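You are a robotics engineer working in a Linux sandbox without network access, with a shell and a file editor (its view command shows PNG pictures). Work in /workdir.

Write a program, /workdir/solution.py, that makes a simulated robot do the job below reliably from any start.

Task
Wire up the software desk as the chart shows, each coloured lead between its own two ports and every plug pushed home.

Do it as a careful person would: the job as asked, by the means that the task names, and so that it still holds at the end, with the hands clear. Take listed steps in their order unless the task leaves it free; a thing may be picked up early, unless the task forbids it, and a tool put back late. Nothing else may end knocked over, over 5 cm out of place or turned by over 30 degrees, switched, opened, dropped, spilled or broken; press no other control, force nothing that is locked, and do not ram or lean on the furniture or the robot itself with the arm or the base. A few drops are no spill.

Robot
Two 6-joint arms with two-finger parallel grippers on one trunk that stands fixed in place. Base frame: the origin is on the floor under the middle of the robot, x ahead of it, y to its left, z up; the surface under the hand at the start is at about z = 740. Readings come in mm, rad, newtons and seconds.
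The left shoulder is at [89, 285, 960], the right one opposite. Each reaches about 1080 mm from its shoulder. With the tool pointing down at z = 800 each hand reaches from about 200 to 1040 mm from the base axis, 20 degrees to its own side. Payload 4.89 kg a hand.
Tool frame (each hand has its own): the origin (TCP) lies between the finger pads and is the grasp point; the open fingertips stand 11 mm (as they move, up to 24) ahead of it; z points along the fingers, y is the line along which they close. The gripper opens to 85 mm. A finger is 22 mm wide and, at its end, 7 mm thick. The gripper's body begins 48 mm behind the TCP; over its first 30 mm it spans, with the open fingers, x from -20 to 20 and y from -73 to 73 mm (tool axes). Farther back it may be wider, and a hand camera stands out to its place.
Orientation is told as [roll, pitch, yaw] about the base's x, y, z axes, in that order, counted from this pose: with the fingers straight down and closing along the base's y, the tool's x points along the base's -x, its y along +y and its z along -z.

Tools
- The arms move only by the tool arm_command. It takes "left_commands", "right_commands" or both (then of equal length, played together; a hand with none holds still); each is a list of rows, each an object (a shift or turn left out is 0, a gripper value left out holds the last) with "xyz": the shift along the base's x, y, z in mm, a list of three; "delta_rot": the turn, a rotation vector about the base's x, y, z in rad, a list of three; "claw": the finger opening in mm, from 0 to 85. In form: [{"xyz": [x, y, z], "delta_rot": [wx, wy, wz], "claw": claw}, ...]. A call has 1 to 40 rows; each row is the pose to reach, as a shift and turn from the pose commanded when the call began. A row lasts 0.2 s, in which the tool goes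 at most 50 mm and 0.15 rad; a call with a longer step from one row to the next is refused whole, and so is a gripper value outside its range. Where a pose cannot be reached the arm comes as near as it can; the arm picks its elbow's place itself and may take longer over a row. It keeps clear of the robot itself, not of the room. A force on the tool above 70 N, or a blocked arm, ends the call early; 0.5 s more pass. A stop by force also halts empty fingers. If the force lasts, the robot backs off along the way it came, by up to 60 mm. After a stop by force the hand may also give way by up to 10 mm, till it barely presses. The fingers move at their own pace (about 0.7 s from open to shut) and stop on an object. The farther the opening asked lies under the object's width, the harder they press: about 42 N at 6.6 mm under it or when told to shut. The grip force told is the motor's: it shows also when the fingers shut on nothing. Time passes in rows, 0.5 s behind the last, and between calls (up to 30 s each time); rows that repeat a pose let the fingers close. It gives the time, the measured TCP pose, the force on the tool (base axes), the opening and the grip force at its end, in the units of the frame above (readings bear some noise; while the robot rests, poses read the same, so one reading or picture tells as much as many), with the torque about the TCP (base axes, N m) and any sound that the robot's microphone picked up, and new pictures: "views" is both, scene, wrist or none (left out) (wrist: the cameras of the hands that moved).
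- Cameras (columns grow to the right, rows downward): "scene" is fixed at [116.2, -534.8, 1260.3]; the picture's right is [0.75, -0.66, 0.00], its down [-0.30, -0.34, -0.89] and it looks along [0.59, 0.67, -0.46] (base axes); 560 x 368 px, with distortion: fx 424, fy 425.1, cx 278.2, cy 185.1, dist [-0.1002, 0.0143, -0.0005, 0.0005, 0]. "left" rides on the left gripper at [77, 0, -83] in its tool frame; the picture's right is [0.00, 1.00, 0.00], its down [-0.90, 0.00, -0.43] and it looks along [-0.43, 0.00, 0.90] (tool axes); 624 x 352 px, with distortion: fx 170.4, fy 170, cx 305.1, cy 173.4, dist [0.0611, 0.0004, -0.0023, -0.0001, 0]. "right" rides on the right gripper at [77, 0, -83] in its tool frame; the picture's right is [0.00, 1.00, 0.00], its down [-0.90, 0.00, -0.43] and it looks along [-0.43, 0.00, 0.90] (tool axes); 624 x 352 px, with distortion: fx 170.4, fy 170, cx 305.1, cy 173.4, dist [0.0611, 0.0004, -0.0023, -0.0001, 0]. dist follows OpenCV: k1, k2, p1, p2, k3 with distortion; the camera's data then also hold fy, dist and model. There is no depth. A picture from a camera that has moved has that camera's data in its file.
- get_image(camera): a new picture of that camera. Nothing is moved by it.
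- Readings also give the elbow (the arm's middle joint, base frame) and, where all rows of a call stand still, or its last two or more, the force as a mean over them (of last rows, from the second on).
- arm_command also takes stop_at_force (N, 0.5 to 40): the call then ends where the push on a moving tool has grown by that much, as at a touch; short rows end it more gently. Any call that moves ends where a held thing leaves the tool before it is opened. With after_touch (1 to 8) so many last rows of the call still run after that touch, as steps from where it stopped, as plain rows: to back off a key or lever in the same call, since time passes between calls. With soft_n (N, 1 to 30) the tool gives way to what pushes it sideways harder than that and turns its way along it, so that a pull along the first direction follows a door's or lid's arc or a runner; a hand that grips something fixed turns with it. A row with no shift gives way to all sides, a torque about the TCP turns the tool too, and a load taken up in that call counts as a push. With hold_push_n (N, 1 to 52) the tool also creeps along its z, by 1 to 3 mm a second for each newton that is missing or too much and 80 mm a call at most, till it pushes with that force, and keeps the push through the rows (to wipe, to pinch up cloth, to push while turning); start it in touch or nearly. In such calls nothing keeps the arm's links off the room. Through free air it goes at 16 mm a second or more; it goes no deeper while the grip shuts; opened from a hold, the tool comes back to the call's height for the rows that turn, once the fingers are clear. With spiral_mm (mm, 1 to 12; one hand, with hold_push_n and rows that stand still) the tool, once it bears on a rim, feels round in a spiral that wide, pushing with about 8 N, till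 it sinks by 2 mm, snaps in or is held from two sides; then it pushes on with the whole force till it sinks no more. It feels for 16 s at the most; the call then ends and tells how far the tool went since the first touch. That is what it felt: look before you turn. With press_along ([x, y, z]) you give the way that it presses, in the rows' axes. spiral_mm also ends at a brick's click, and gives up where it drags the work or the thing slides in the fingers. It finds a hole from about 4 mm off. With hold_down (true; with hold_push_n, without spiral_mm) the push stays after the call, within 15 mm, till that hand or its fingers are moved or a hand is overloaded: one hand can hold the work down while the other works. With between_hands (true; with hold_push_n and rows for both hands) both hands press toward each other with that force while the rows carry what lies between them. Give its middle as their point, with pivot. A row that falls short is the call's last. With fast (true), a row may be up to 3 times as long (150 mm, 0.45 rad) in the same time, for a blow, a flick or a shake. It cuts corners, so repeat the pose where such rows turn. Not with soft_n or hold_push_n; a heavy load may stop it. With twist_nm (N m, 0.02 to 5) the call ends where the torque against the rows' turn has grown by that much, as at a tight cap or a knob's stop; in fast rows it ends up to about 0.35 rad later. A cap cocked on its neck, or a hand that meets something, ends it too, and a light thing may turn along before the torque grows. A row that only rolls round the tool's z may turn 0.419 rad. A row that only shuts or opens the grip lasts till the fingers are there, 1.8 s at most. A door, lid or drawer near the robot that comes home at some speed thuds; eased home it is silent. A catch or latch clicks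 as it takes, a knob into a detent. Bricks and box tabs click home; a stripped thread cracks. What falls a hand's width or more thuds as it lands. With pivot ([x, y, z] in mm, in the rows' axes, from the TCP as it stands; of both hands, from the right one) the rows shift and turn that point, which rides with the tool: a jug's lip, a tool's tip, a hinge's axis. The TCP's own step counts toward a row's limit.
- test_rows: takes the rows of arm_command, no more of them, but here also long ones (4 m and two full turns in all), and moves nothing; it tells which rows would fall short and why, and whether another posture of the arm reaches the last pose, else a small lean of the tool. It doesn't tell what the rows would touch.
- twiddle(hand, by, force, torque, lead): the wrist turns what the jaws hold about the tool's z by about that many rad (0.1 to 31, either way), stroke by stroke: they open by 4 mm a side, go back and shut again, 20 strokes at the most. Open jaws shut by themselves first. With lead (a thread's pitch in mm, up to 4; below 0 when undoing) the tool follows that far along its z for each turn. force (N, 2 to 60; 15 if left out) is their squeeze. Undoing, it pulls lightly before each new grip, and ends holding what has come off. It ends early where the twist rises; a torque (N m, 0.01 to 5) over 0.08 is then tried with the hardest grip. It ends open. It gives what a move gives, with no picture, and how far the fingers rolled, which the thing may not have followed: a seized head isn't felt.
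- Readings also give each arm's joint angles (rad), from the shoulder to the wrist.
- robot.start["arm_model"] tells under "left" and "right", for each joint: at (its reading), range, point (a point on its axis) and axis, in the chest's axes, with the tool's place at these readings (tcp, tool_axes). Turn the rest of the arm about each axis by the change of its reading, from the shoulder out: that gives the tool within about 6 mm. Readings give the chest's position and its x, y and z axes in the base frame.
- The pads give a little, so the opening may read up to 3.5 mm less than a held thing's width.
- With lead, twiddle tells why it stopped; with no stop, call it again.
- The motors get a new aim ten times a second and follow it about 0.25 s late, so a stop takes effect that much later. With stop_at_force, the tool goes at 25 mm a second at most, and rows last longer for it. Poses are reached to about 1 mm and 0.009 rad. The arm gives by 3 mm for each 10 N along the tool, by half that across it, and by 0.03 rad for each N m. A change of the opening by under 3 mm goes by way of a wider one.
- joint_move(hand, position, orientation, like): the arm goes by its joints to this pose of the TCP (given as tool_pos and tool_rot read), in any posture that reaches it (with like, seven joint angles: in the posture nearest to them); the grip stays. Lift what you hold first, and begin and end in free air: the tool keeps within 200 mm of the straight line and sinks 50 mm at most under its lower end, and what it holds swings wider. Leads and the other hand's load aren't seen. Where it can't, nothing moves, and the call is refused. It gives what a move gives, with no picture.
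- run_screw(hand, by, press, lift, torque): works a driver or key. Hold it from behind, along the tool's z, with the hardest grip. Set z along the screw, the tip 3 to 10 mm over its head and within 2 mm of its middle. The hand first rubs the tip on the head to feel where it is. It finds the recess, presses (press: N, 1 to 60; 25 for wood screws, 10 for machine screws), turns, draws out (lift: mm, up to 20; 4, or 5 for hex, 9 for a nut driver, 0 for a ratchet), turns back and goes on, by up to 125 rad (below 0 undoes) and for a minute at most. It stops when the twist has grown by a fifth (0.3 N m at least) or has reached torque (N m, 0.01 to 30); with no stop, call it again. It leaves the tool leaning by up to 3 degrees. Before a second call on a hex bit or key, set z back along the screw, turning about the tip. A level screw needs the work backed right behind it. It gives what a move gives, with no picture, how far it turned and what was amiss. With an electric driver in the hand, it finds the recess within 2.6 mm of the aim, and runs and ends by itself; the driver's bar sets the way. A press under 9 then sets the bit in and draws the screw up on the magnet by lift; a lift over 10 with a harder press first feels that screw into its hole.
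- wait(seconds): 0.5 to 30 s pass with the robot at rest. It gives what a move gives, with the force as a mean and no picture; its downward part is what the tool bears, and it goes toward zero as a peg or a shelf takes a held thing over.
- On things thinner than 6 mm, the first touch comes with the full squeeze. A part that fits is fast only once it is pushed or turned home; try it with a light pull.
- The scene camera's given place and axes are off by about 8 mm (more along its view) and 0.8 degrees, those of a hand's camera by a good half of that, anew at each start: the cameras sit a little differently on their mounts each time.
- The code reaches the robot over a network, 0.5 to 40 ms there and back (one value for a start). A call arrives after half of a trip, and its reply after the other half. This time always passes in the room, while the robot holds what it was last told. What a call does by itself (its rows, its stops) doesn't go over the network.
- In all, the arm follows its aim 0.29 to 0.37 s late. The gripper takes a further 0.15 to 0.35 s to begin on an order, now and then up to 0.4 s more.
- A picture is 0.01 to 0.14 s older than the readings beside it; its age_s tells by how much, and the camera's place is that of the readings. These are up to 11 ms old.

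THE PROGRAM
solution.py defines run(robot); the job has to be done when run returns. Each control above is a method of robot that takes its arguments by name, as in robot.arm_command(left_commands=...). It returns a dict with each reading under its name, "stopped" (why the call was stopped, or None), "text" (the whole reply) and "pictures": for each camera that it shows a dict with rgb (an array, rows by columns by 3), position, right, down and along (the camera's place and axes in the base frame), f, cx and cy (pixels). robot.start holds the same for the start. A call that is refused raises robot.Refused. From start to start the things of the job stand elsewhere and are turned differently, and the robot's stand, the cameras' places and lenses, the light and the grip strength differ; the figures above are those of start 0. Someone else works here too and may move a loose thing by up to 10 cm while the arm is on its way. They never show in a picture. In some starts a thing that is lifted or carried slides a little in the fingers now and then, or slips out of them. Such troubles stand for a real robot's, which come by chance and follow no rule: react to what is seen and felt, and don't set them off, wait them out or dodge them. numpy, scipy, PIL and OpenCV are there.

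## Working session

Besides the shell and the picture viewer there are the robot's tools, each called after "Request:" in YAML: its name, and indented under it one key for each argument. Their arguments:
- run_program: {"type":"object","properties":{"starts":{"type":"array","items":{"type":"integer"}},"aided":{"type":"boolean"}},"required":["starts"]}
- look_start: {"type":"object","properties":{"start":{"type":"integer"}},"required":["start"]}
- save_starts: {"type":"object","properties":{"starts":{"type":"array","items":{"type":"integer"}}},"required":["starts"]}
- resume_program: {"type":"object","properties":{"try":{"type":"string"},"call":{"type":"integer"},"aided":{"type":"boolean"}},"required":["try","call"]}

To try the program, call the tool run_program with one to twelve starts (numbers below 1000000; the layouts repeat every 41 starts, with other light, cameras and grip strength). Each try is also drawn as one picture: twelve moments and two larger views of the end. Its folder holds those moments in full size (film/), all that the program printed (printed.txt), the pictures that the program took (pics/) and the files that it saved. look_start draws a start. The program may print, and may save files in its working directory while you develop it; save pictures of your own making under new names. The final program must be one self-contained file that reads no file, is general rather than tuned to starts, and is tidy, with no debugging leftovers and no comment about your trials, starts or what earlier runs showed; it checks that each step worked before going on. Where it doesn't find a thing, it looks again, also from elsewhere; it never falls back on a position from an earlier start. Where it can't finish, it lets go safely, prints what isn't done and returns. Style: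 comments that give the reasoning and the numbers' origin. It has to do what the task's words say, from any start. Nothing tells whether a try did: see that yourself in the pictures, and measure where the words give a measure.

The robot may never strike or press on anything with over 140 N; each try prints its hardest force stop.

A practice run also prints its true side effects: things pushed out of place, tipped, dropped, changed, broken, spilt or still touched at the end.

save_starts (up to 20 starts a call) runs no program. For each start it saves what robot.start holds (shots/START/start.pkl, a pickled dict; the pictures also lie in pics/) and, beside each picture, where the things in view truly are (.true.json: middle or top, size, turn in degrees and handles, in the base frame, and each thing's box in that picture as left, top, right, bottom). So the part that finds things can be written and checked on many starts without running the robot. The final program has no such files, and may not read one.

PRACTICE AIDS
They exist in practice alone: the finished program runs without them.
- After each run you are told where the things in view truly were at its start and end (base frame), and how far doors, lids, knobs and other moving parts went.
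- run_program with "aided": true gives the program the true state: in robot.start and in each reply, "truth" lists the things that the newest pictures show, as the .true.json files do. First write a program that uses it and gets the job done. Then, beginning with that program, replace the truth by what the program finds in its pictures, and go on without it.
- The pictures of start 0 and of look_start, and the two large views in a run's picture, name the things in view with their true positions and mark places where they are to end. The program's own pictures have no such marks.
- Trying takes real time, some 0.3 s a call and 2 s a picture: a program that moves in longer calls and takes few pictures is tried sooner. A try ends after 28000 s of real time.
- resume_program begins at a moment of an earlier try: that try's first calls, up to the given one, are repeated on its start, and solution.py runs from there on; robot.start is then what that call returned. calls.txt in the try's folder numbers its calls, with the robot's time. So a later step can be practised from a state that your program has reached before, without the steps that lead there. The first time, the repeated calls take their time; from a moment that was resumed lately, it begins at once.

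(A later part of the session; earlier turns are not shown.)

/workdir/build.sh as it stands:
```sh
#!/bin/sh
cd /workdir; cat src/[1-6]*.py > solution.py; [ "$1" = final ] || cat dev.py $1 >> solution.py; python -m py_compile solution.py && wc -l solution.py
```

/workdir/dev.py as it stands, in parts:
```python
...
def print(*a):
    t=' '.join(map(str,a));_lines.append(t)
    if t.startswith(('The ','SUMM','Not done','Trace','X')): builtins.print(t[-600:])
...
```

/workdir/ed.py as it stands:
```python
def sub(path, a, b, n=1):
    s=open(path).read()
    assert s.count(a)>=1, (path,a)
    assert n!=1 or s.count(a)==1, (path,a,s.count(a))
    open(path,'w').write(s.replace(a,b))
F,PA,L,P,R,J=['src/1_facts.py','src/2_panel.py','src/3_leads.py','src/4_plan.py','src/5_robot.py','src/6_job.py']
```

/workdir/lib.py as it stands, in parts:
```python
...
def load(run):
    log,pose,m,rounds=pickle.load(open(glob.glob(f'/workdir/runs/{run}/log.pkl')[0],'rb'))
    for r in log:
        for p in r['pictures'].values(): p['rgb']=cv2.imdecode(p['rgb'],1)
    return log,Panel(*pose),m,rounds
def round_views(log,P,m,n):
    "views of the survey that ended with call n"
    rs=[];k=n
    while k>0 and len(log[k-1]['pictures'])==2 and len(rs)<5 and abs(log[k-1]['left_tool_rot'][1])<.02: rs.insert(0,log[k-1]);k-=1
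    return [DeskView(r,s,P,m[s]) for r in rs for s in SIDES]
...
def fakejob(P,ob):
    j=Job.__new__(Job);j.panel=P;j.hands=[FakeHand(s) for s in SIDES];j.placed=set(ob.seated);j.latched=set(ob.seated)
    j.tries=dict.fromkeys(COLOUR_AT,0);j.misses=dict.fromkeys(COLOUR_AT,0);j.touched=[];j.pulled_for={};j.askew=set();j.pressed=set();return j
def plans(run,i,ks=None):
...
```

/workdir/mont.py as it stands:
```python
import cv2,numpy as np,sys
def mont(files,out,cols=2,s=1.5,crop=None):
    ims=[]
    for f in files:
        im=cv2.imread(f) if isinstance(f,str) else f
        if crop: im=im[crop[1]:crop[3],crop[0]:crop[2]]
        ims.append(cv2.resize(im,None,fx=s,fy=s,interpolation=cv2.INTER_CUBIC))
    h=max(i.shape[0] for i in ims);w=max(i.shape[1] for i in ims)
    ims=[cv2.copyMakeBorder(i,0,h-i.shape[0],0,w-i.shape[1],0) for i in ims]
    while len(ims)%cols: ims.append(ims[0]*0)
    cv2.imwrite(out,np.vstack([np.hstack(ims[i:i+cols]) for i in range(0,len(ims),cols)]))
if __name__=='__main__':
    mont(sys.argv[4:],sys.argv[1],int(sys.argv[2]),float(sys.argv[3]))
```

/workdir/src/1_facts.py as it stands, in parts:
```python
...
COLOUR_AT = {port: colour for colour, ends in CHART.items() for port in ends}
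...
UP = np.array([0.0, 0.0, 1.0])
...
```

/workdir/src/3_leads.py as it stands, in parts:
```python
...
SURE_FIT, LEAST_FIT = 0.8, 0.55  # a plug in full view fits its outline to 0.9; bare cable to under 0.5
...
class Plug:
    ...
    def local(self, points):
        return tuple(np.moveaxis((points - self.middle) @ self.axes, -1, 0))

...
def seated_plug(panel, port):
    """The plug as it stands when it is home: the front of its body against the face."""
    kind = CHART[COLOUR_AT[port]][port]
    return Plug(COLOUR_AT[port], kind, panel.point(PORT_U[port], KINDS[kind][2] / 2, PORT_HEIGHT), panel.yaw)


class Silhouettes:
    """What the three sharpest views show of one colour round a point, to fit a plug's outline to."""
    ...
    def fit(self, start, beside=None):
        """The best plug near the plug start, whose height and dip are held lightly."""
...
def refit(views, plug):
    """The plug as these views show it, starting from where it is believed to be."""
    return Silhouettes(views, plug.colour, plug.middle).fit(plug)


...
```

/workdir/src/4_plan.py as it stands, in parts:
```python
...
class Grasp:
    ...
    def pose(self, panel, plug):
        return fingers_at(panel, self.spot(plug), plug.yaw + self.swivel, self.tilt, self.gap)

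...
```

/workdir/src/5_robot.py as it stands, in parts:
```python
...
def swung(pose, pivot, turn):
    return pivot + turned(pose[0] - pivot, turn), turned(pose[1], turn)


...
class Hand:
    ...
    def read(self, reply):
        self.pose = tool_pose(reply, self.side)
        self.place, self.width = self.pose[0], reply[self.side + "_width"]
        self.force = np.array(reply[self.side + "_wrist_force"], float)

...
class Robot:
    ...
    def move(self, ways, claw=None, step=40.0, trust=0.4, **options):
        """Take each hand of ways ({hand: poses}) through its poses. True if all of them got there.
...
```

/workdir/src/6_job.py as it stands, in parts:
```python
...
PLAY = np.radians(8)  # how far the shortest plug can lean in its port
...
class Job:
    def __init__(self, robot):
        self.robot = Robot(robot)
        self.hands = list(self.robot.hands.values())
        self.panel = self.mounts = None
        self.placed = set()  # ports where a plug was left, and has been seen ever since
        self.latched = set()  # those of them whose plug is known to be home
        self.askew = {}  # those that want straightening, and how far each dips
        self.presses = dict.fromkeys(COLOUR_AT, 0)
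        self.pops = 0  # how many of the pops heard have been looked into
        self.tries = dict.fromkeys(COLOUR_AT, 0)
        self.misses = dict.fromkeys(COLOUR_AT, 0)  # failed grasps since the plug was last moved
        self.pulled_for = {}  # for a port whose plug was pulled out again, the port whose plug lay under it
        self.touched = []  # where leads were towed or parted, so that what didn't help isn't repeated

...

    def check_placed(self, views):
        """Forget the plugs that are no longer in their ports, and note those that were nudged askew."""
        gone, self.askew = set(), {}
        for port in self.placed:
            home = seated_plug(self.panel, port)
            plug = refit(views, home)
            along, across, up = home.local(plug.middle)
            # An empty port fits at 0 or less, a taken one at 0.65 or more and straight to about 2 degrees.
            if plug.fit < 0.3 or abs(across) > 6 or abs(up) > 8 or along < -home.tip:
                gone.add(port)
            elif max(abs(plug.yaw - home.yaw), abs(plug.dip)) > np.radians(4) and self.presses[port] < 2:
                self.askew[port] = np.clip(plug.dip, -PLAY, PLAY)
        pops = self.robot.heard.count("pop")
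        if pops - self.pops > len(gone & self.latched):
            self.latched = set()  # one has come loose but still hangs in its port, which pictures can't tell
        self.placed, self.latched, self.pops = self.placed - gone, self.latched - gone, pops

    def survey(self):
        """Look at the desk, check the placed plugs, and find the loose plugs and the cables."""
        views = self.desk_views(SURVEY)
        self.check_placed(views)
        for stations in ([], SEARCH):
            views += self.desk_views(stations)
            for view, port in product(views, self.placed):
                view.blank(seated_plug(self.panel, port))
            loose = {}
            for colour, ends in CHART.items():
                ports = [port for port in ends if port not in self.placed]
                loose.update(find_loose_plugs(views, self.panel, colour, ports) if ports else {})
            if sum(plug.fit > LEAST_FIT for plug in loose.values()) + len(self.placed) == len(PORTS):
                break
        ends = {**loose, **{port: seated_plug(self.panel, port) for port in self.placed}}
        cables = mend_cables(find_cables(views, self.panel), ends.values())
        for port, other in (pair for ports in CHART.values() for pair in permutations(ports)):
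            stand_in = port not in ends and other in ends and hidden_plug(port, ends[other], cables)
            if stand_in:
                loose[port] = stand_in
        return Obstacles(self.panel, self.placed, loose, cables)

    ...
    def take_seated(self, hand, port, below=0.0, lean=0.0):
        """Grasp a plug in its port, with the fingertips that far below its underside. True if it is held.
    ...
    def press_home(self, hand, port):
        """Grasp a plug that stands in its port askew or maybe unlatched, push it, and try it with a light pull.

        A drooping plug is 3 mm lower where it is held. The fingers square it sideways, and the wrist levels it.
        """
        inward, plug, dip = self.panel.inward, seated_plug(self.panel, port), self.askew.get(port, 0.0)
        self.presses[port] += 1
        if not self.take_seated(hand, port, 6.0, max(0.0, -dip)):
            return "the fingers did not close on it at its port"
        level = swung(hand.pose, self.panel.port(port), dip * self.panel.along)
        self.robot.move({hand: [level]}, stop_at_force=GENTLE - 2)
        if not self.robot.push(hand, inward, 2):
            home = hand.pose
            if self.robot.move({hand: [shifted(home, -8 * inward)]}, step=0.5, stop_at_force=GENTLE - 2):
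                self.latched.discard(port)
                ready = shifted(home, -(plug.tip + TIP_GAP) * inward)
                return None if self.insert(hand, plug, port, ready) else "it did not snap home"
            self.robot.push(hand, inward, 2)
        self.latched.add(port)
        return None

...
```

```bash
cd /workdir && python - <<'EOF'
exec(open('ed.py').read())
s=open(J).read()
a=s.index('    def check_placed(self, views):'); b=s.index('    def survey(self):')
s=s[:a]+'''    def check_placed(self, views):
        """See which ports hold their plugs, and note those that were nudged askew.

        A seated plug's outline scores about 0.8 at a taken port and 0.15 at most at an empty one. It scores
        in between if the plug is askew, or if one of its colour lies beneath, which can also draw the fit off.
        """
        taken, self.askew = set(), {}
        for port in COLOUR_AT:
            home = seated_plug(self.panel, port)
            silhouettes = Silhouettes(views, home.colour, home.middle)
            score = silhouettes.score(home)
            if port not in self.placed and score < 0.5:
                continue
            plug = silhouettes.fit(home)
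            along, across, up = home.local(plug.middle)
            in_line = plug.fit > 0.3 and abs(across) < 6 and abs(up) < 8 and along > -home.tip
            if in_line or score > 0.3:
                taken.add(port)
            # A good fit tells the lean to about 2 degrees. What two presses don't straighten is left alone.
            leans = plug.fit > LEAST_FIT and max(abs(plug.yaw - home.yaw), abs(plug.dip)) > np.radians(4)
            if in_line and leans and self.presses[port] < 2:
                self.askew[port] = np.clip(plug.dip, -PLAY, PLAY)
        pops = self.robot.heard.count("pop")
        if pops - self.pops > len(self.latched - taken):
            self.latched = set()  # one has come loose but still hangs in its port, which pictures can't tell
        self.placed, self.latched, self.pops = taken, self.latched & taken, pops

'''+s[b:]
open(J,'w').write(s)
sub(J,'''        if not self.take_seated(hand, port, 6.0, max(0.0, -dip)):
            return''','''        if not self.take_seated(hand, port, 6.0, max(0.0, -dip)):
            if hand.width < 1:  # they met nothing, so the port counts as empty unless a plug is plain to see
                self.placed.discard(port)
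            return''')
sub(J,'''# ports where a plug was left, and has been seen ever since''','''# ports in which a plug stands''')
EOF
sed -i 's/j.askew=set();j.pressed=set()/j.askew={};j.presses=dict.fromkeys(COLOUR_AT,0)/' lib.py
cat > t22.py <<'EOF'
from lib import *
class R: heard=[]
for run,ns,placed in (('025_start131',(46,65),{9,10,11}),('025_start131',(65,),set())):
    log,P,m,rounds=load(run)
    for n in ns:
        vs=round_views(log,P,m,n)
        j=Job.__new__(Job); j.panel=P; j.placed=set(placed); j.latched=set(placed); j.presses=dict.fromkeys(COLOUR_AT,0); j.pops=0; j.robot=R
        t=time.time(); j.check_placed(vs); print(n,j.placed,j.latched,j.askew,round(time.time()-t,2))
EOF
python t22.py
cat > inj3.py <<'EOF'
# practice only: bend some plugs in their ports, and forget some seated ones
_ins=Job.insert
def _insert(j,hand,plug,port,ready):
    if not hasattr(j,'rng'):
        j.rng=np.random.default_rng(int(abs(j.panel.pose[1])*1000)); j.bend=set(j.rng.choice([4,7,8,9,9,10,11,0,5],4).tolist()); j.forget=int(j.rng.integers(12))
    r=_ins(j,hand,plug,port,ready)
    if r and port in j.bend:
        j.bend.discard(port); a=j.rng.choice([12,12,-12]); b=j.rng.choice([0,6,-6])
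        j.robot.move({hand:[swung(hand.pose,j.panel.port(port),np.radians(a)*j.panel.along+np.radians(b)*UP)]},stop_at_force=8)
        print('  INJ bent',port,a,b)
    if r and port==j.forget:
        j.forget=None; j.placed.discard(port); j.latched.discard(port); print('  INJ forget',port)
    return r
Job.insert=_insert
_cp=Job.check_placed
def _check(j,views):
    _cp(j,views)
    if len(j.latched)==12:
        t=[]
        for port in range(12):
            home=seated_plug(j.panel,port); p=refit(views,home)
            t.append('%d:%.0f/%.0f'%(port,np.degrees(p.yaw-home.yaw),np.degrees(p.dip)))
        print('  lean',' '.join(t),'askew',sorted(j.askew))
Job.check_placed=_check
EOF
./build.sh inj3.py; awk 'length>120' src/*.py | wc -l
```

```text
46 {9, 10} {9, 10} {9: np.float64(0.08783248788745995)} 0.45
65 {9, 10, 11} {9, 10, 11} {11: np.float64(-0.13562598336151038)} 0.47
65 {10} set() {} 0.33
1746 solution.py
0
```

```bash
cd /workdir && python - <<'EOF'
exec(open('ed.py').read())
sub(J,'''            score = silhouettes.score(home)
            if port not in self.placed and score < 0.5:
                continue
''','''            covered = silhouettes.score(home) > 0.3
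            if not covered and port not in self.placed:
                continue
''')
sub(J,'''            if in_line or score > 0.3:
                taken.add(port)
''','''            if in_line or covered and port in self.placed:  # one sign keeps a plug on the list, both put it there
                taken.add(port)
''')
EOF
python t22.py; ./build.sh inj3.py; awk 'length>120' src/*.py | wc -l; sed -n '/def check_placed/,/def survey/p' src/6_job.py; sed -n '/def take_seated/,/def unplug/p' src/6_job.py
```

```text
46 {9, 10} {9, 10} {9: np.float64(0.08783248788745995)} 0.44
65 {9, 10, 11} {9, 10, 11} {11: np.float64(-0.13562598336151038)} 0.44
65 {9} set() {} 0.24
1746 solution.py
0
    def check_placed(self, views):
        """See which ports hold their plugs, and note those that were nudged askew.

        A seated plug's outline scores about 0.8 at a taken port and 0.15 at most at an empty one. It scores
        in between if the plug is askew, or if one of its colour lies beneath, which can also draw the fit off.
        """
        taken, self.askew = set(), {}
        for port in COLOUR_AT:
            home = seated_plug(self.panel, port)
            silhouettes = Silhouettes(views, home.colour, home.middle)
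            covered = silhouettes.score(home) > 0.3
            if not covered and port not in self.placed:
                continue
            plug = silhouettes.fit(home)
            along, across, up = home.local(plug.middle)
            in_line = plug.fit > 0.3 and abs(across) < 6 and abs(up) < 8 and along > -home.tip
            if in_line or covered and port in self.placed:  # one sign keeps a plug on the list, both put it there
                taken.add(port)
            # A good fit tells the lean to about 2 degrees. What two presses don't straighten is left alone.
            leans = plug.fit > LEAST_FIT and max(abs(plug.yaw - home.yaw), abs(plug.dip)) > np.radians(4)
            if in_line and leans and self.presses[port] < 2:
                self.askew[port] = np.clip(plug.dip, -PLAY, PLAY)
        pops = self.robot.heard.count("pop")
        if pops - self.pops > len(self.latched - taken):
            self.latched = set()  # one has come loose but still hangs in its port, which pictures can't tell
        self.placed, self.latched, self.pops = taken, self.latched & taken, pops

    def survey(self):
    def take_seated(self, hand, port, below=0.0, lean=0.0):
        """Grasp a plug in its port, with the fingertips that far below its underside. True if it is held.

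        21 mm behind the body's front and leaning by 15 degrees or more, the gripper clears the tallest device.
        """
        plug = seated_plug(self.panel, port)
        pose = fingers_at(self.panel, plug.point(plug.length / 2 - 21), plug.yaw, np.radians(15) + lean,
                          PORT_HEIGHT - plug.height / 2 - below)
        return (self.approach(hand, pose, plug.width + 10) and self.come_down(hand, pose)
                and self.take(hand, pose, plug.width, 3) and hand.holds(plug))

    def press_home(self, hand, port):
        """Grasp a plug that stands in its port askew or maybe unlatched, push it, and try it with a light pull.

        A drooping plug is 3 mm lower where it is held. The fingers square it sideways, and the wrist levels it.
        """
        inward, plug, dip = self.panel.inward, seated_plug(self.panel, port), self.askew.get(port, 0.0)
        self.presses[port] += 1
        if not self.take_seated(hand, port, 6.0, max(0.0, -dip)):
            if hand.width < 1:  # they met nothing, so the port counts as empty unless a plug is plain to see
                self.placed.discard(port)
            return "the fingers did not close on it at its port"
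        level = swung(hand.pose, self.panel.port(port), dip * self.panel.along)
        self.robot.move({hand: [level]}, stop_at_force=GENTLE - 2)
        if not self.robot.push(hand, inward, 2):
            home = hand.pose
            if self.robot.move({hand: [shifted(home, -8 * inward)]}, step=0.5, stop_at_force=GENTLE - 2):
                self.latched.discard(port)
                ready = shifted(home, -(plug.tip + TIP_GAP) * inward)
                return None if self.insert(hand, plug, port, ready) else "it did not snap home"
            self.robot.push(hand, inward, 2)
        self.latched.add(port)
        return None

    def unplug(self, hand, obstacles, port, buried):
```

Request:
run_program:
  starts: [61,62,63,64,65,66,67,68,69,70,131,128]
  aided: true

```text
start 61: the program ran to its end; ended at 857 s after 233 calls; force stops 0; side effects: none; picture: runs/026_start61/film.png
truly, at the start (base frame, mm): red patch lead middle [602.0, 146.0, 743.0]; red banana plug middle [726.0, 164.0, 745.0], turned -97.0 degrees; red banana plug middle [725.0, 119.0, 745.0], turned -91.0 degrees; black patch lead middle [536.0, 177.0, 743.0]; black banana plug middle [659.0, 202.0, 745.0], turned -87.0 degrees; black banana plug middle [661.0, 158.0, 745.0], turned -88.0 degrees; blue patch lead middle [600.0, 26.0, 743.0]; blue network plug middle [708.0, -33.0, 745.0], turned -129.0 degrees; blue network plug middle [680.0, -68.0, 745.0], turned -129.0 degrees; green patch lead middle [652.0, -19.0, 747.0]; green audio plug middle [750.0, 55.0, 744.0], turned -64.0 degrees; green audio plug middle [770.0, 15.0, 744.0], turned -64.0 degrees; yellow patch lead middle [688.0, -222.0, 742.0]; yellow barrel plug middle [810.0, -218.0, 745.0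], turned -99.0 degrees; yellow usb plug middle [803.0, -262.0, 744.0], turned -99.0 degrees; white patch lead middle [627.0, -138.0, 742.0]
truly, at the end (base frame, mm): red patch lead middle [703.0, 216.0, 758.0]; red banana plug middle [822.0, 287.0, 772.0], turned -90.0 degrees; red banana plug middle [822.0, 173.0, 772.0], turned -90.0 degrees; black patch lead middle [703.0, 198.0, 757.0]; black banana plug middle [822.0, 241.0, 772.0], turned -90.0 degrees; black banana plug middle [822.0, 129.0, 772.0], turned -90.0 degrees; blue patch lead middle [714.0, -22.0, 758.0]; blue network plug middle [823.0, 85.0, 772.0], turned -90.0 degrees; blue network plug middle [822.0, -130.0, 772.0], turned -90.0 degrees; green patch lead middle [704.0, 12.0, 759.0]; green audio plug middle [824.0, 41.0, 772.0], turned -90.0 degrees; green audio plug middle [824.0, -21.0, 772.0], turned -90.0 degrees; yellow patch lead middle [713.0, -172.0, 757.0]; yellow barrel plug middle [820.0, -65.0, 771.0], turned -90.0 degrees; yellow usb plug middle [821.0, -243.0, 772.0], turned -90.0 degrees; white patch lead middle [708.0, -222.0, 757.0]
SUMMARY seated 12 tries {8: 2, 9: 2} tows 1 pops 0 clock 856 real 1582 cpu 224

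start 62: the program ran to its end; ended at 1033 s after 284 calls; force stops 0; side effects: none; picture: runs/026_start62/film.png
truly, at the start (base frame, mm): red patch lead middle [626.0, 325.0, 743.0]; red banana plug middle [746.0, 288.0, 745.0], turned -117.0 degrees; red banana plug middle [726.0, 249.0, 745.0], turned -117.0 degrees; black patch lead middle [632.0, 484.0, 743.0]; black banana plug middle [757.0, 464.0, 745.0], turned -113.0 degrees; black banana plug middle [740.0, 423.0, 745.0], turned -113.0 degrees; blue patch lead middle [536.0, 65.0, 743.0]; blue network plug middle [646.0, 123.0, 745.0], turned -72.0 degrees; blue network plug middle [658.0, 82.0, 745.0], turned -74.0 degrees; green patch lead middle [588.0, 160.0, 742.0]; green audio plug middle [702.0, 209.0, 744.0], turned -77.0 degrees; green audio plug middle [711.0, 166.0, 744.0], turned -77.0 degrees; yellow patch lead middle [632.0, -115.0, 742.0]; yellow barrel plug middle [753.0, -127.0, 745.0], turned -106.0 degrees; yellow usb plug middle [741.0, -169.0, 744.0], turned -106.0 degrees; white patch lead middle [644.0, 8.0, 742.0]
truly, at the end (base frame, mm): red patch lead middle [653.0, 370.0, 758.0]; red banana plug middle [772.0, 437.0, 772.0], turned -90.0 degrees; red banana plug middle [772.0, 323.0, 772.0], turned -90.0 degrees; black patch lead middle [654.0, 349.0, 756.0]; black banana plug middle [772.0, 391.0, 772.0], turned -90.0 degrees; black banana plug middle [772.0, 279.0, 772.0], turned -90.0 degrees; blue patch lead middle [665.0, 127.0, 758.0]; blue network plug middle [773.0, 235.0, 772.0], turned -90.0 degrees; blue network plug middle [773.0, 20.0, 772.0], turned -90.0 degrees; green patch lead middle [653.0, 161.0, 756.0]; green audio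 plug middle [773.0, 191.0, 772.0], turned -90.0 degrees; green audio plug middle [773.0, 129.0, 772.0], turned -90.0 degrees; yellow patch lead middle [661.0, -19.0, 758.0]; yellow barrel plug middle [771.0, 85.0, 772.0], turned -90.0 degrees; yellow usb plug middle [770.0, -93.0, 772.0], turned -90.0 degrees; white patch lead middle [659.0, -63.0, 757.0]
SUMMARY seated 12 tries {0: 2, 2: 2, 8: 2, 7: 2, 11: 2} tows 0 pops 0 clock 1033 real 1821 cpu 214

start 63: the program ran to its end; ended at 873 s after 242 calls; force stops 0; side effects: none; picture: runs/026_start63/film.png
truly, at the start (base frame, mm): red patch lead middle [605.0, 181.0, 743.0]; red banana plug middle [715.0, 245.0, 745.0], turned -68.0 degrees; red banana plug middle [726.0, 202.0, 745.0], turned -72.0 degrees; black patch lead middle [575.0, 383.0, 743.0]; black banana plug middle [700.0, 381.0, 745.0], turned -101.0 degrees; black banana plug middle [692.0, 337.0, 745.0], turned -101.0 degrees; blue patch lead middle [570.0, -3.0, 743.0]; blue network plug middle [682.0, 50.0, 745.0], turned -76.0 degrees; blue network plug middle [689.0, 15.0, 745.0], turned -71.0 degrees; green patch lead middle [556.0, 115.0, 743.0]; green audio plug middle [677.0, 132.0, 744.0], turned -89.0 degrees; green audio plug middle [678.0, 93.0, 744.0], turned -94.0 degrees; yellow patch lead middle [507.0, -172.0, 742.0]; yellow barrel plug middle [625.0, -143.0, 745.0], turned -87.0 degrees; yellow usb plug middle [628.0, -187.0, 744.0], turned -87.0 degrees; white patch lead middle [550.0, -47.0, 744.0]
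truly, at the end (base frame, mm): red patch lead middle [657.0, 307.0, 756.0]; red banana plug middle [772.0, 387.0, 772.0], turned -90.0 degrees; red banana plug middle [772.0, 273.0, 772.0], turned -90.0 degrees; black patch lead middle [652.0, 291.0, 757.0]; black banana plug middle [772.0, 341.0, 772.0], turned -90.0 degrees; black banana plug middle [772.0, 229.0, 772.0], turned -90.0 degrees; blue patch lead middle [664.0, 78.0, 759.0]; blue network plug middle [773.0, 185.0, 772.0], turned -90.0 degrees; blue network plug middle [773.0, -30.0, 772.0], turned -90.0 degrees; green patch lead middle [653.0, 105.0, 756.0]; green audio plug middle [774.0, 141.0, 772.0], turned -90.0 degrees; green audio plug middle [774.0, 79.0, 772.0], turned -90.0 degrees; yellow patch lead middle [659.0, -52.0, 758.0]; yellow barrel plug middle [770.0, 35.0, 772.0], turned -90.0 degrees; yellow usb plug middle [770.0, -143.0, 771.0], turned -90.0 degrees; white patch lead middle [655.0, -136.0, 757.0]
SUMMARY seated 12 tries {0: 2, 1: 2} tows 0 pops 0 clock 873 real 1552 cpu 177

start 64: the program ran to its end; ended at 980 s after 282 calls; force stops 0; side effects: none; picture: runs/026_start64/film.png
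truly, at the start (base frame, mm): red patch lead middle [681.0, 314.0, 745.0]; red banana plug middle [784.0, 246.0, 745.0], turned -134.0 degrees; red banana plug middle [755.0, 210.0, 745.0], turned -136.0 degrees; black patch lead middle [716.0, 313.0, 743.0]; black banana plug middle [828.0, 367.0, 745.0], turned -79.0 degrees; black banana plug middle [842.0, 324.0, 745.0], turned -73.0 degrees; blue patch lead middle [649.0, -11.0, 743.0]; blue network plug middle [767.0, 30.0, 745.0], turned -80.0 degrees; blue network plug middle [771.0, -13.0, 745.0], turned -82.0 degrees; green patch lead middle [719.0, 142.0, 742.0]; green audio plug middle [838.0, 108.0, 744.0], turned -116.0 degrees; green audio plug middle [819.0, 69.0, 744.0], turned -116.0 degrees; yellow patch lead middle [722.0, -233.0, 742.0]; yellow barrel plug middle [844.0, -243.0, 745.0], turned -105.0 degrees; yellow usb plug middle [832.0, -285.0, 744.0], turned -105.0 degrees; white patch lead middle [684.0, -73.0, 744.0]
truly, at the end (base frame, mm): red patch lead middle [753.0, 273.0, 757.0]; red banana plug middle [872.0, 337.0, 772.0], turned -90.0 degrees; red banana plug middle [872.0, 223.0, 772.0], turned -90.0 degrees; black patch lead middle [756.0, 254.0, 755.0]; black banana plug middle [872.0, 291.0, 772.0], turned -90.0 degrees; black banana plug middle [872.0, 179.0, 772.0], turned -90.0 degrees; blue patch lead middle [765.0, 26.0, 757.0]; blue network plug middle [873.0, 135.0, 772.0], turned -90.0 degrees; blue network plug middle [872.0, -80.0, 772.0], turned -88.0 degrees; green patch lead middle [753.0, 62.0, 756.0]; green audio plug middle [873.0, 91.0, 772.0], turned -90.0 degrees; green audio plug middle [873.0, 29.0, 772.0], turned -90.0 degrees; yellow patch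 lead middle [759.0, -103.0, 756.0]; yellow barrel plug middle [870.0, -15.0, 771.0], turned -89.0 degrees; yellow usb plug middle [870.0, -193.0, 772.0], turned -90.0 degrees; white patch lead middle [755.0, -184.0, 756.0]
SUMMARY seated 12 tries {0: 2, 4: 2, 10: 3} tows 1 pops 0 clock 979 real 1713 cpu 212

start 65: the program ran to its end; ended at 1022 s after 278 calls; force stops 0; side effects: none; picture: runs/026_start65/film.png
truly, at the start (base frame, mm): red patch lead middle [591.0, 159.0, 743.0]; red banana plug middle [716.0, 149.0, 745.0], turned -105.0 degrees; red banana plug middle [705.0, 106.0, 745.0], turned -104.0 degrees; black patch lead middle [668.0, 246.0, 743.0]; black banana plug middle [784.0, 296.0, 745.0], turned -77.0 degrees; black banana plug middle [794.0, 253.0, 745.0], turned -77.0 degrees; blue patch lead middle [579.0, 26.0, 743.0]; blue network plug middle [696.0, -15.0, 745.0], turned -120.0 degrees; blue network plug middle [674.0, -54.0, 745.0], turned -120.0 degrees; green patch lead middle [682.0, -32.0, 745.0]; green audio plug middle [778.0, 46.0, 744.0], turned -63.0 degrees; green audio plug middle [798.0, 7.0, 744.0], turned -63.0 degrees; yellow patch lead middle [630.0, -323.0, 742.0]; yellow barrel plug middle [741.0, -290.0, 745.0], turned -71.0 degrees; yellow usb plug middle [755.0, -331.0, 744.0], turned -71.0 degrees; white patch lead middle [607.0, -132.0, 742.0]
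truly, at the end (base frame, mm): red patch lead middle [703.0, 223.0, 758.0]; red banana plug middle [822.0, 287.0, 772.0], turned -90.0 degrees; red banana plug middle [822.0, 173.0, 772.0], turned -90.0 degrees; black patch lead middle [705.0, 203.0, 756.0]; black banana plug middle [822.0, 241.0, 772.0], turned -90.0 degrees; black banana plug middle [822.0, 129.0, 772.0], turned -90.0 degrees; blue patch lead middle [714.0, -22.0, 760.0]; blue network plug middle [823.0, 85.0, 772.0], turned -90.0 degrees; blue network plug middle [823.0, -130.0, 772.0], turned -90.0 degrees; green patch lead middle [705.0, 1.0, 755.0]; green audio plug middle [823.0, 41.0, 772.0], turned -90.0 degrees; green audio plug middle [823.0, -21.0, 772.0], turned -90.0 degrees; yellow patch lead middle [712.0, -167.0, 756.0]; yellow barrel plug middle [821.0, -65.0, 772.0], turned -90.0 degrees; yellow usb plug middle [820.0, -243.0, 772.0], turned -89.0 degrees; white patch lead middle [708.0, -217.0, 755.0]
SUMMARY seated 12 tries {4: 3, 8: 2, 5: 2, 9: 2} tows 1 pops 1 clock 1021 real 1829 cpu 218

start 66: the program ran to its end; ended at 1417 s after 406 calls; force stops 0; side effects: none; picture: runs/026_start66/film.png
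truly, at the start (base frame, mm): red patch lead middle [622.0, 64.0, 743.0]; red banana plug middle [712.0, 147.0, 745.0], turned -59.0 degrees; red banana plug middle [741.0, 112.0, 745.0], turned -59.0 degrees; black patch lead middle [516.0, 183.0, 743.0]; black banana plug middle [637.0, 217.0, 745.0], turned -84.0 degrees; black banana plug middle [641.0, 173.0, 745.0], turned -84.0 degrees; blue patch lead middle [572.0, -77.0, 743.0]; blue network plug middle [694.0, -52.0, 745.0], turned -88.0 degrees; blue network plug middle [693.0, -96.0, 745.0], turned -89.0 degrees; green patch lead middle [571.0, 40.0, 744.0]; green audio plug middle [697.0, 47.0, 745.0], turned -97.0 degrees; green audio plug middle [687.0, 4.0, 745.0], turned -97.0 degrees; yellow patch lead middle [471.0, -325.0, 742.0]; yellow barrel plug middle [591.0, -301.0, 745.0], turned -89.0 degrees; yellow usb plug middle [591.0, -345.0, 744.0], turned -89.0 degrees; white patch lead middle [513.0, -103.0, 744.0]
truly, at the end (base frame, mm): red patch lead middle [658.0, 154.0, 758.0]; red banana plug middle [772.0, 237.0, 772.0], turned -90.0 degrees; red banana plug middle [772.0, 123.0, 772.0], turned -90.0 degrees; black patch lead middle [653.0, 143.0, 756.0]; black banana plug middle [772.0, 191.0, 772.0], turned -90.0 degrees; black banana plug middle [772.0, 79.0, 772.0], turned -91.0 degrees; blue patch lead middle [665.0, -72.0, 756.0]; blue network plug middle [773.0, 35.0, 772.0], turned -90.0 degrees; blue network plug middle [773.0, -180.0, 772.0], turned -90.0 degrees; green patch lead middle [684.0, 21.0, 760.0]; green audio plug middle [773.0, -9.0, 772.0], turned -90.0 degrees; green audio plug middle [773.0, -71.0, 772.0], turned -91.0 degrees; yellow patch lead middle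 [660.0, -201.0, 758.0]; yellow barrel plug middle [771.0, -115.0, 772.0], turned -90.0 degrees; yellow usb plug middle [770.0, -293.0, 772.0], turned -90.0 degrees; white patch lead middle [655.0, -284.0, 756.0]
The white plug for hub 2: it no longer lay where it was seen.
The green plug for tester AUDIO: the fingers closed on 0.2 mm.
The green plug for tester AUDIO: the fingers closed on 0.0 mm.
The green plug for tester AUDIO: the fingers closed on 0.0 mm.
SUMMARY seated 12 tries {3: 2, 5: 5, 6: 2, 9: 2, 11: 5} tows 5 pops 0 clock 1416 real 2225 cpu 367

start 67: the program ran to its end; ended at 1085 s after 324 calls; force stops 0; side effects: none; picture: runs/026_start67/film.png
truly, at the start (base frame, mm): red patch lead middle [614.0, 101.0, 744.0]; red banana plug middle [739.0, 109.0, 745.0], turned -91.0 degrees; red banana plug middle [736.0, 68.0, 745.0], turned -98.0 degrees; black patch lead middle [560.0, 156.0, 743.0]; black banana plug middle [687.0, 197.0, 745.0], turned -78.0 degrees; black banana plug middle [669.0, 173.0, 745.0], turned -64.0 degrees; blue patch lead middle [547.0, -108.0, 743.0]; blue network plug middle [664.0, -149.0, 745.0], turned -120.0 degrees; blue network plug middle [642.0, -187.0, 745.0], turned -120.0 degrees; green patch lead middle [647.0, -128.0, 748.0]; green audio plug middle [738.0, -46.0, 744.0], turned -60.0 degrees; green audio plug middle [760.0, -84.0, 744.0], turned -60.0 degrees; yellow patch lead middle [547.0, -413.0, 742.0]; yellow barrel plug middle [648.0, -359.0, 745.0], turned -59.0 degrees; yellow usb plug middle [671.0, -397.0, 744.0], turned -59.0 degrees; white patch lead middle [621.0, -244.0, 742.0]
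truly, at the end (base frame, mm): red patch lead middle [655.0, 113.0, 756.0]; red banana plug middle [772.0, 187.0, 772.0], turned -90.0 degrees; red banana plug middle [772.0, 73.0, 772.0], turned -90.0 degrees; black patch lead middle [653.0, 94.0, 758.0]; black banana plug middle [772.0, 141.0, 772.0], turned -90.0 degrees; black banana plug middle [772.0, 29.0, 772.0], turned -90.0 degrees; blue patch lead middle [665.0, -122.0, 757.0]; blue network plug middle [773.0, -15.0, 772.0], turned -90.0 degrees; blue network plug middle [773.0, -230.0, 772.0], turned -90.0 degrees; green patch lead middle [654.0, -94.0, 758.0]; green audio plug middle [773.0, -59.0, 772.0], turned -90.0 degrees; green audio plug middle [774.0, -121.0, 772.0], turned -90.0 degrees; yellow patch lead middle [661.0, -257.0, 758.0]; yellow barrel plug middle [771.0, -165.0, 772.0], turned -90.0 degrees; yellow usb plug middle [771.0, -343.0, 772.0], turned -90.0 degrees; white patch lead middle [672.0, -288.0, 758.0]
The black plug for tester -: the fingers closed on 0.1 mm.
SUMMARY seated 12 tries {3: 4, 8: 2, 11: 2} tows 2 pops 0 clock 1084 real 1849 cpu 234

start 68: the program ran to its end; ended at 1004 s after 263 calls; force stops 0; side effects: none; picture: runs/026_start68/film.png
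truly, at the start (base frame, mm): red patch lead middle [626.0, 80.0, 743.0]; red banana plug middle [750.0, 100.0, 745.0], turned -91.0 degrees; red banana plug middle [749.0, 56.0, 745.0], turned -91.0 degrees; black patch lead middle [573.0, 200.0, 743.0]; black banana plug middle [692.0, 162.0, 745.0], turned -118.0 degrees; black banana plug middle [672.0, 123.0, 745.0], turned -118.0 degrees; blue patch lead middle [520.0, -147.0, 744.0]; blue network plug middle [637.0, -108.0, 746.0], turned -81.0 degrees; blue network plug middle [642.0, -148.0, 745.0], turned -78.0 degrees; green patch lead middle [591.0, -121.0, 742.0]; green audio plug middle [699.0, -63.0, 744.0], turned -78.0 degrees; green audio plug middle [714.0, -105.0, 744.0], turned -72.0 degrees; yellow patch lead middle [636.0, -427.0, 743.0]; yellow barrel plug middle [736.0, -389.0, 745.0], turned -58.0 degrees; yellow usb plug middle [760.0, -427.0, 744.0], turned -58.0 degrees; white patch lead middle [618.0, -237.0, 742.0]
truly, at the end (base frame, mm): red patch lead middle [654.0, 118.0, 756.0]; red banana plug middle [772.0, 187.0, 772.0], turned -90.0 degrees; red banana plug middle [772.0, 73.0, 772.0], turned -90.0 degrees; black patch lead middle [654.0, 99.0, 757.0]; black banana plug middle [772.0, 141.0, 772.0], turned -90.0 degrees; black banana plug middle [772.0, 29.0, 772.0], turned -90.0 degrees; blue patch lead middle [672.0, -144.0, 762.0]; blue network plug middle [772.0, -14.0, 772.0], turned -92.0 degrees; blue network plug middle [773.0, -230.0, 772.0], turned -90.0 degrees; green patch lead middle [653.0, -91.0, 755.0]; green audio plug middle [773.0, -59.0, 772.0], turned -89.0 degrees; green audio plug middle [774.0, -121.0, 772.0], turned -90.0 degrees; yellow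 patch lead middle [662.0, -265.0, 755.0]; yellow barrel plug middle [771.0, -165.0, 772.0], turned -90.0 degrees; yellow usb plug middle [770.0, -344.0, 772.0], turned -86.0 degrees; white patch lead middle [664.0, -299.0, 757.0]
SUMMARY seated 12 tries {3: 2, 7: 2, 11: 3} tows 0 pops 0 clock 1003 real 1743 cpu 203

start 69: the program ran to its end; ended at 866 s after 247 calls; force stops 0; side effects: none; picture: runs/026_start69/film.png
truly, at the start (base frame, mm): red patch lead middle [567.0, 126.0, 743.0]; red banana plug middle [688.0, 161.0, 745.0], turned -84.0 degrees; red banana plug middle [693.0, 117.0, 745.0], turned -84.0 degrees; black patch lead middle [610.0, 289.0, 743.0]; black banana plug middle [734.0, 272.0, 745.0], turned -108.0 degrees; black banana plug middle [721.0, 230.0, 745.0], turned -108.0 degrees; blue patch lead middle [620.0, -25.0, 743.0]; blue network plug middle [742.0, -17.0, 745.0], turned -128.0 degrees; blue network plug middle [715.0, -52.0, 745.0], turned -128.0 degrees; green patch lead middle [555.0, 10.0, 742.0]; green audio plug middle [672.0, 52.0, 744.0], turned -80.0 degrees; green audio plug middle [679.0, 8.0, 744.0], turned -80.0 degrees; yellow patch lead middle [463.0, -277.0, 741.0]; yellow barrel plug middle [579.0, -239.0, 745.0], turned -82.0 degrees; yellow usb plug middle [585.0, -282.0, 744.0], turned -82.0 degrees; white patch lead middle [600.0, -131.0, 742.0]
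truly, at the end (base frame, mm): red patch lead middle [653.0, 223.0, 758.0]; red banana plug middle [772.0, 287.0, 772.0], turned -90.0 degrees; red banana plug middle [772.0, 173.0, 772.0], turned -90.0 degrees; black patch lead middle [655.0, 203.0, 756.0]; black banana plug middle [772.0, 241.0, 772.0], turned -90.0 degrees; black banana plug middle [772.0, 129.0, 772.0], turned -90.0 degrees; blue patch lead middle [670.0, -35.0, 757.0]; blue network plug middle [773.0, 85.0, 772.0], turned -90.0 degrees; blue network plug middle [773.0, -130.0, 772.0], turned -90.0 degrees; green patch lead middle [654.0, -3.0, 756.0]; green audio plug middle [774.0, 41.0, 772.0], turned -90.0 degrees; green audio plug middle [773.0, -21.0, 772.0], turned -90.0 degrees; yellow patch lead middle [660.0, -151.0, 757.0]; yellow barrel plug middle [771.0, -65.0, 772.0], turned -90.0 degrees; yellow usb plug middle [771.0, -243.0, 772.0], turned -90.0 degrees; white patch lead middle [655.0, -235.0, 755.0]
SUMMARY seated 12 tries {7: 2, 9: 2} tows 0 pops 0 clock 866 real 1488 cpu 176

start 70: the program ran to its end; ended at 996 s after 255 calls; force stops 0; side effects: none; picture: runs/026_start70/film.png
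truly, at the start (base frame, mm): red patch lead middle [727.0, 299.0, 743.0]; red banana plug middle [852.0, 281.0, 745.0], turned -108.0 degrees; red banana plug middle [837.0, 240.0, 745.0], turned -108.0 degrees; black patch lead middle [660.0, 336.0, 744.0]; black banana plug middle [775.0, 386.0, 745.0], turned -76.0 degrees; black banana plug middle [785.0, 343.0, 745.0], turned -79.0 degrees; blue patch lead middle [688.0, 121.0, 744.0]; blue network plug middle [809.0, 89.0, 745.0], turned -117.0 degrees; blue network plug middle [786.0, 49.0, 745.0], turned -110.0 degrees; green patch lead middle [688.0, 144.0, 744.0]; green audio plug middle [801.0, 198.0, 744.0], turned -72.0 degrees; green audio plug middle [810.0, 157.0, 745.0], turned -77.0 degrees; yellow patch lead middle [592.0, -125.0, 742.0]; yellow barrel plug middle [714.0, -127.0, 745.0], turned -102.0 degrees; yellow usb plug middle [705.0, -170.0, 744.0], turned -102.0 degrees; white patch lead middle [736.0, -74.0, 742.0]
truly, at the end (base frame, mm): red patch lead middle [755.0, 312.0, 756.0]; red banana plug middle [872.0, 387.0, 772.0], turned -90.0 degrees; red banana plug middle [872.0, 273.0, 772.0], turned -90.0 degrees; black patch lead middle [753.0, 292.0, 758.0]; black banana plug middle [872.0, 341.0, 772.0], turned -90.0 degrees; black banana plug middle [872.0, 229.0, 772.0], turned -90.0 degrees; blue patch lead middle [765.0, 79.0, 758.0]; blue network plug middle [873.0, 185.0, 772.0], turned -90.0 degrees; blue network plug middle [873.0, -30.0, 772.0], turned -91.0 degrees; green patch lead middle [753.0, 110.0, 756.0]; green audio plug middle [873.0, 141.0, 772.0], turned -90.0 degrees; green audio plug middle [873.0, 79.0, 772.0], turned -90.0 degrees; yellow patch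 lead middle [760.0, -63.0, 757.0]; yellow barrel plug middle [870.0, 34.0, 771.0], turned -88.0 degrees; yellow usb plug middle [871.0, -143.0, 772.0], turned -90.0 degrees; white patch lead middle [767.0, -96.0, 757.0]
SUMMARY seated 12 tries {4: 2, 8: 2, 10: 2, 9: 3} tows 1 pops 0 clock 996 real 1655 cpu 189

start 131: the program ran to its end; ended at 1364 s after 362 calls; force stops 0; side effects: none; picture: runs/026_start131/film.png
truly, at the start (base frame, mm): red patch lead middle [634.0, 240.0, 743.0]; red banana plug middle [759.0, 244.0, 745.0], turned -99.0 degrees; red banana plug middle [753.0, 200.0, 745.0], turned -99.0 degrees; black patch lead middle [633.0, 346.0, 743.0]; black banana plug middle [748.0, 395.0, 745.0], turned -77.0 degrees; black banana plug middle [758.0, 352.0, 745.0], turned -77.0 degrees; blue patch lead middle [682.0, 99.0, 743.0]; blue network plug middle [799.0, 57.0, 745.0], turned -121.0 degrees; blue network plug middle [776.0, 20.0, 745.0], turned -121.0 degrees; green patch lead middle [677.0, 175.0, 742.0]; green audio plug middle [801.0, 164.0, 744.0], turned -104.0 degrees; green audio plug middle [790.0, 121.0, 744.0], turned -106.0 degrees; yellow patch lead middle [681.0, -188.0, 742.0]; yellow barrel plug middle [797.0, -151.0, 745.0], turned -83.0 degrees; yellow usb plug middle [802.0, -194.0, 744.0], turned -83.0 degrees; white patch lead middle [699.0, -73.0, 742.0]
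truly, at the end (base frame, mm): red patch lead middle [752.0, 332.0, 757.0]; red banana plug middle [872.0, 387.0, 772.0], turned -90.0 degrees; red banana plug middle [872.0, 273.0, 772.0], turned -90.0 degrees; black patch lead middle [752.0, 282.0, 756.0]; black banana plug middle [872.0, 341.0, 772.0], turned -90.0 degrees; black banana plug middle [872.0, 229.0, 772.0], turned -90.0 degrees; blue patch lead middle [766.0, 89.0, 757.0]; blue network plug middle [873.0, 185.0, 772.0], turned -90.0 degrees; blue network plug middle [873.0, -30.0, 772.0], turned -90.0 degrees; green patch lead middle [754.0, 97.0, 755.0]; green audio plug middle [873.0, 141.0, 772.0], turned -89.0 degrees; green audio plug middle [873.0, 79.0, 772.0], turned -90.0 degrees; yellow patch lead middle [762.0, -75.0, 759.0]; yellow barrel plug middle [870.0, 34.0, 772.0], turned -88.0 degrees; yellow usb plug middle [870.0, -143.0, 772.0], turned -89.0 degrees; white patch lead middle [757.0, -121.0, 757.0]
The red plug for tester +: it did not snap home.
SUMMARY seated 12 tries {2: 2, 3: 2, 4: 2, 8: 2, 5: 2, 9: 4} tows 1 pops 1 clock 1363 real 2198 cpu 314

start 128: the program ran to its end; ended at 1050 s after 294 calls; force stops 0; side effects: none; picture: runs/026_start128/film.png
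truly, at the start (base frame, mm): red patch lead middle [606.0, 215.0, 744.0]; red banana plug middle [723.0, 255.0, 745.0], turned -79.0 degrees; red banana plug middle [733.0, 221.0, 745.0], turned -80.0 degrees; black patch lead middle [601.0, 269.0, 743.0]; black banana plug middle [696.0, 352.0, 745.0], turned -59.0 degrees; black banana plug middle [719.0, 313.0, 745.0], turned -63.0 degrees; blue patch lead middle [636.0, 21.0, 743.0]; blue network plug middle [759.0, 31.0, 745.0], turned -96.0 degrees; blue network plug middle [755.0, -13.0, 745.0], turned -96.0 degrees; green patch lead middle [631.0, 158.0, 744.0]; green audio plug middle [755.0, 133.0, 744.0], turned -106.0 degrees; green audio plug middle [735.0, 95.0, 744.0], turned -115.0 degrees; yellow patch lead middle [690.0, -123.0, 742.0]; yellow barrel plug middle [808.0, -156.0, 745.0], turned -115.0 degrees; yellow usb plug middle [787.0, -195.0, 744.0], turned -116.0 degrees; white patch lead middle [665.0, -84.0, 744.0]
truly, at the end (base frame, mm): red patch lead middle [702.0, 280.0, 756.0]; red banana plug middle [822.0, 337.0, 772.0], turned -90.0 degrees; red banana plug middle [822.0, 223.0, 772.0], turned -90.0 degrees; black patch lead middle [704.0, 233.0, 754.0]; black banana plug middle [822.0, 291.0, 772.0], turned -90.0 degrees; black banana plug middle [822.0, 179.0, 772.0], turned -90.0 degrees; blue patch lead middle [715.0, 28.0, 758.0]; blue network plug middle [823.0, 135.0, 772.0], turned -90.0 degrees; blue network plug middle [823.0, -80.0, 772.0], turned -90.0 degrees; green patch lead middle [704.0, 53.0, 755.0]; green audio plug middle [823.0, 91.0, 772.0], turned -89.0 degrees; green audio plug middle [823.0, 29.0, 772.0], turned -90.0 degrees; yellow patch lead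 middle [712.0, -121.0, 757.0]; yellow barrel plug middle [821.0, -15.0, 772.0], turned -89.0 degrees; yellow usb plug middle [820.0, -193.0, 772.0], turned -90.0 degrees; white patch lead middle [708.0, -167.0, 756.0]
The red plug for tester +: the fingers did not close on its cable.
SUMMARY seated 12 tries {0: 2, 2: 3, 4: 2, 8: 2, 9: 2} tows 2 pops 0 clock 1049 real 1688 cpu 182
```

```bash
cd /workdir; for r in 61 62 63 64 65 66 67 68 69 70 131 128; do echo == $r; grep -h "INJ\|PRESS\|lean\|pop\|UNPLUG" runs/026_start$r/dev.txt | grep -v SUMM | cut -c1-140 | tr '\n' ';' | sed 's/  */ /g; s/lean/\n   lean/g' | awk '{l[NR]=$0} END{print l[1]; if(NR>2) print l[2]; if (NR>1) print l[NR]}'; done
```

```text
== 61
 INJ bent 0 12 0; INJ bent 7 12 -6; INJ bent 8 12 6; INJ forget 8; PRESS 8 None; 
   lean 0:1/-1 1:2/1 2:0/-1 3:0/-1 4:2/0 5:1/-1 6:0/1 7:1/-3 8:-2/-2 9:1/2 10:1/0 11:-2/2 askew [];
== 62
 INJ bent 7 12 0; INJ forget 7; PRESS 7 None; INJ bent 11 -12 0; INJ bent 8 12 -6; INJ bent 5 12 -6; 
   lean 0:2/2 1:1/1 2:0/2 3:-1/-0 4:2/0 5:0/-2 6:0/0 7:2/-1 8:-4/-2 9:1/3 10:-0/2 11:-3/5 askew [8, 11]; PRESS 8 None; 
   lean 0:2/2 1:-0/0 2:0/2 3:-1/-0 4:2/0 5:0/-2 6:0/0 7:2/-1 8:-1/-1 9:1/1 10:-0/0 11:-2/2 askew [];
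== 63
 INJ bent 0 12 6; INJ bent 7 -12 0; INJ bent 11 -12 6; INJ bent 10 12 0; INJ forget 1; PRESS 1 None; 
   lean 0:4/-1 1:2/0 2:1/-1 3:0/-0 4:2/0 5:0/-1 6:-0/-0 7:2/1 8:-2/-1 9:2/0 10:-0/-4 11:1/3 askew [0]; PRESS 0 None; 
   lean 0:3/-0 1:2/0 2:1/-1 3:-1/0 4:2/-1 5:1/-1 6:0/-0 7:1/1 8:-2/-1 9:1/0 10:-0/-2 11:1/2 askew [];
== 64
 INJ bent 7 12 0; INJ bent 10 12 -6; INJ bent 8 12 6; INJ bent 0 -12 -6; INJ forget 4; PRESS 4 None; 
   lean 0:1/0 1:1/0 2:0/-1 3:-0/-1 4:1/0 5:0/-1 6:0/-0 7:2/-3 8:0/-2 9:2/4 10:-6/-3 11:-0/2 askew [10]; PRESS 10 None; 
   lean 0:1/-1 1:2/0 2:0/-1 3:-0/-1 4:2/0 5:1/-1 6:0/0 7:2/-3 8:1/-2 9:2/2 10:-1/-0 11:0/1 askew [];
== 65
 INJ bent 4 -12 -6; INJ forget 4; PRESS 4 None; INJ bent 11 12 6; #170 heard: pop; UNPLUG 4 for 5 None; INJ bent 8 12 -6; 
   lean 0:1/0 1:1/0 2:-0/0 3:-0/0 4:2/0 5:0/-1 6:0/-1 7:1/-1 8:-5/-2 9:2/1 10:0/1 11:-3/0 askew [8]; PRESS 8 None; 
   lean 0:1/-0 1:1/-0 2:0/0 3:-0/0 4:2/-1 5:1/-0 6:0/-0 7:2/-1 8:-2/0 9:2/1 10:1/-0 11:-2/-2 askew [];
== 66
 INJ bent 11 12 6; INJ forget 11; PRESS 11 None; 
   lean 0:1/-1 1:1/-0 2:1/-1 3:-0/1 4:2/0 5:-0/-1 6:-2/-0 7:1/-1 8:-2/-0 9:1/-2 10:-1/1 11:0/-5 askew [11]; PRESS 11 None; 
   lean 0:2/0 1:1/0 2:0/-0 3:-0/0 4:2/-1 5:-1/-1 6:-2/0 7:1/-1 8:-2/-1 9:1/0 10:-1/2 11:-2/2 askew [];
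== 67
 INJ bent 11 -12 6; INJ bent 9 12 0; INJ forget 8; PRESS 8 None; 
   lean 0:1/-1 1:2/1 2:0/-1 3:-1/-0 4:2/0 5:0/-0 6:-0/-0 7:2/0 8:-2/-1 9:-1/-2 10:-1/1 11:-5/3 askew [11]; PRESS 11 None; 
   lean 0:2/0 1:2/0 2:1/-1 3:-0/0 4:2/0 5:0/-1 6:0/0 7:2/-0 8:-1/-1 9:0/-2 10:-0/1 11:-2/2 askew [];
== 68
 INJ bent 10 -12 -6; INJ bent 5 12 6; INJ bent 4 12 -6; INJ bent 11 12 -6; INJ forget 3; PRESS 3 None; 
   lean 0:2/1 1:1/0 2:1/-2 3:0/-0 4:1/-3 5:1/-2 6:1/0 7:5/-1 8:1/-1 9:-0/2 10:4/2 11:-7/-1 askew [7, 11]; PRESS 7 None; 
   lean 0:2/1 1:1/0 2:0/-2 3:-0/0 4:1/-2 5:1/-2 6:1/-0 7:3/-0 8:1/-1 9:0/1 10:4/1 11:-1/-1 askew [];
== 69
 INJ bent 9 12 6; INJ forget 7; PRESS 7 None; 
   lean 0:2/2 1:1/1 2:0/1 3:-0/0 4:3/-2 5:1/-1 6:0/-0 7:1/-1 8:-2/0 9:5/-3 10:-0/1 11:-1/1 askew [9]; PRESS 9 None; 
   lean 0:3/2 1:1/1 2:1/1 3:-0/0 4:3/1 5:1/-1 6:0/0 7:1/-1 8:-1/0 9:1/0 10:-1/1 11:-1/1 askew [];
== 70
 INJ bent 7 12 6; INJ forget 9; PRESS 9 None; INJ bent 8 12 -6; INJ bent 10 -12 6; 
   lean 0:1/0 1:2/1 2:1/-1 3:-1/0 4:2/0 5:0/-2 6:-0/0 7:4/-3 8:-5/-3 9:2/-2 10:1/6 11:-1/3 askew [8, 10]; PRESS 8 None; 
   lean 0:2/1 1:2/1 2:1/-1 3:-1/-0 4:2/0 5:0/-1 6:-0/0 7:3/-3 8:-3/-0 9:1/1 10:-0/2 11:-1/2 askew [];
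== 131
 INJ forget 3; PRESS 3 None; INJ bent 7 12 6; #134 heard: pop; INJ bent 0 12 6; INJ bent 5 12 6; INJ bent 9 12 6; 
   lean 0:1/0 1:2/1 2:-0/-1 3:0/-0 4:1/0 5:2/-2 6:0/-0 7:3/-2 8:-4/-0 9:4/-9 10:1/-0 11:-1/-2 askew [9]; PRESS 9 None; 
   lean 0:1/1 1:1/1 2:-0/-1 3:-0/-1 4:2/-1 5:2/-2 6:0/-1 7:3/-2 8:-2/1 9:1/1 10:1/0 11:-2/1 askew [];
== 128
 INJ bent 9 12 -6; INJ bent 8 12 -6; INJ forget 0; PRESS 0 None; INJ bent 5 -12 6; 
   lean 0:1/-1 1:2/0 2:0/-1 3:0/-2 4:2/0 5:1/-1 6:0/-0 7:2/-1 8:-4/-2 9:-4/-7 10:1/0 11:-2/3 askew [8, 9]; PRESS 8 None; 
   lean 0:2/1 1:2/0 2:0/-1 3:0/-1 4:2/-1 5:1/-1 6:0/-0 7:3/0 8:-2/-0 9:2/-4 10:0/0 11:-2/2 askew [];
```

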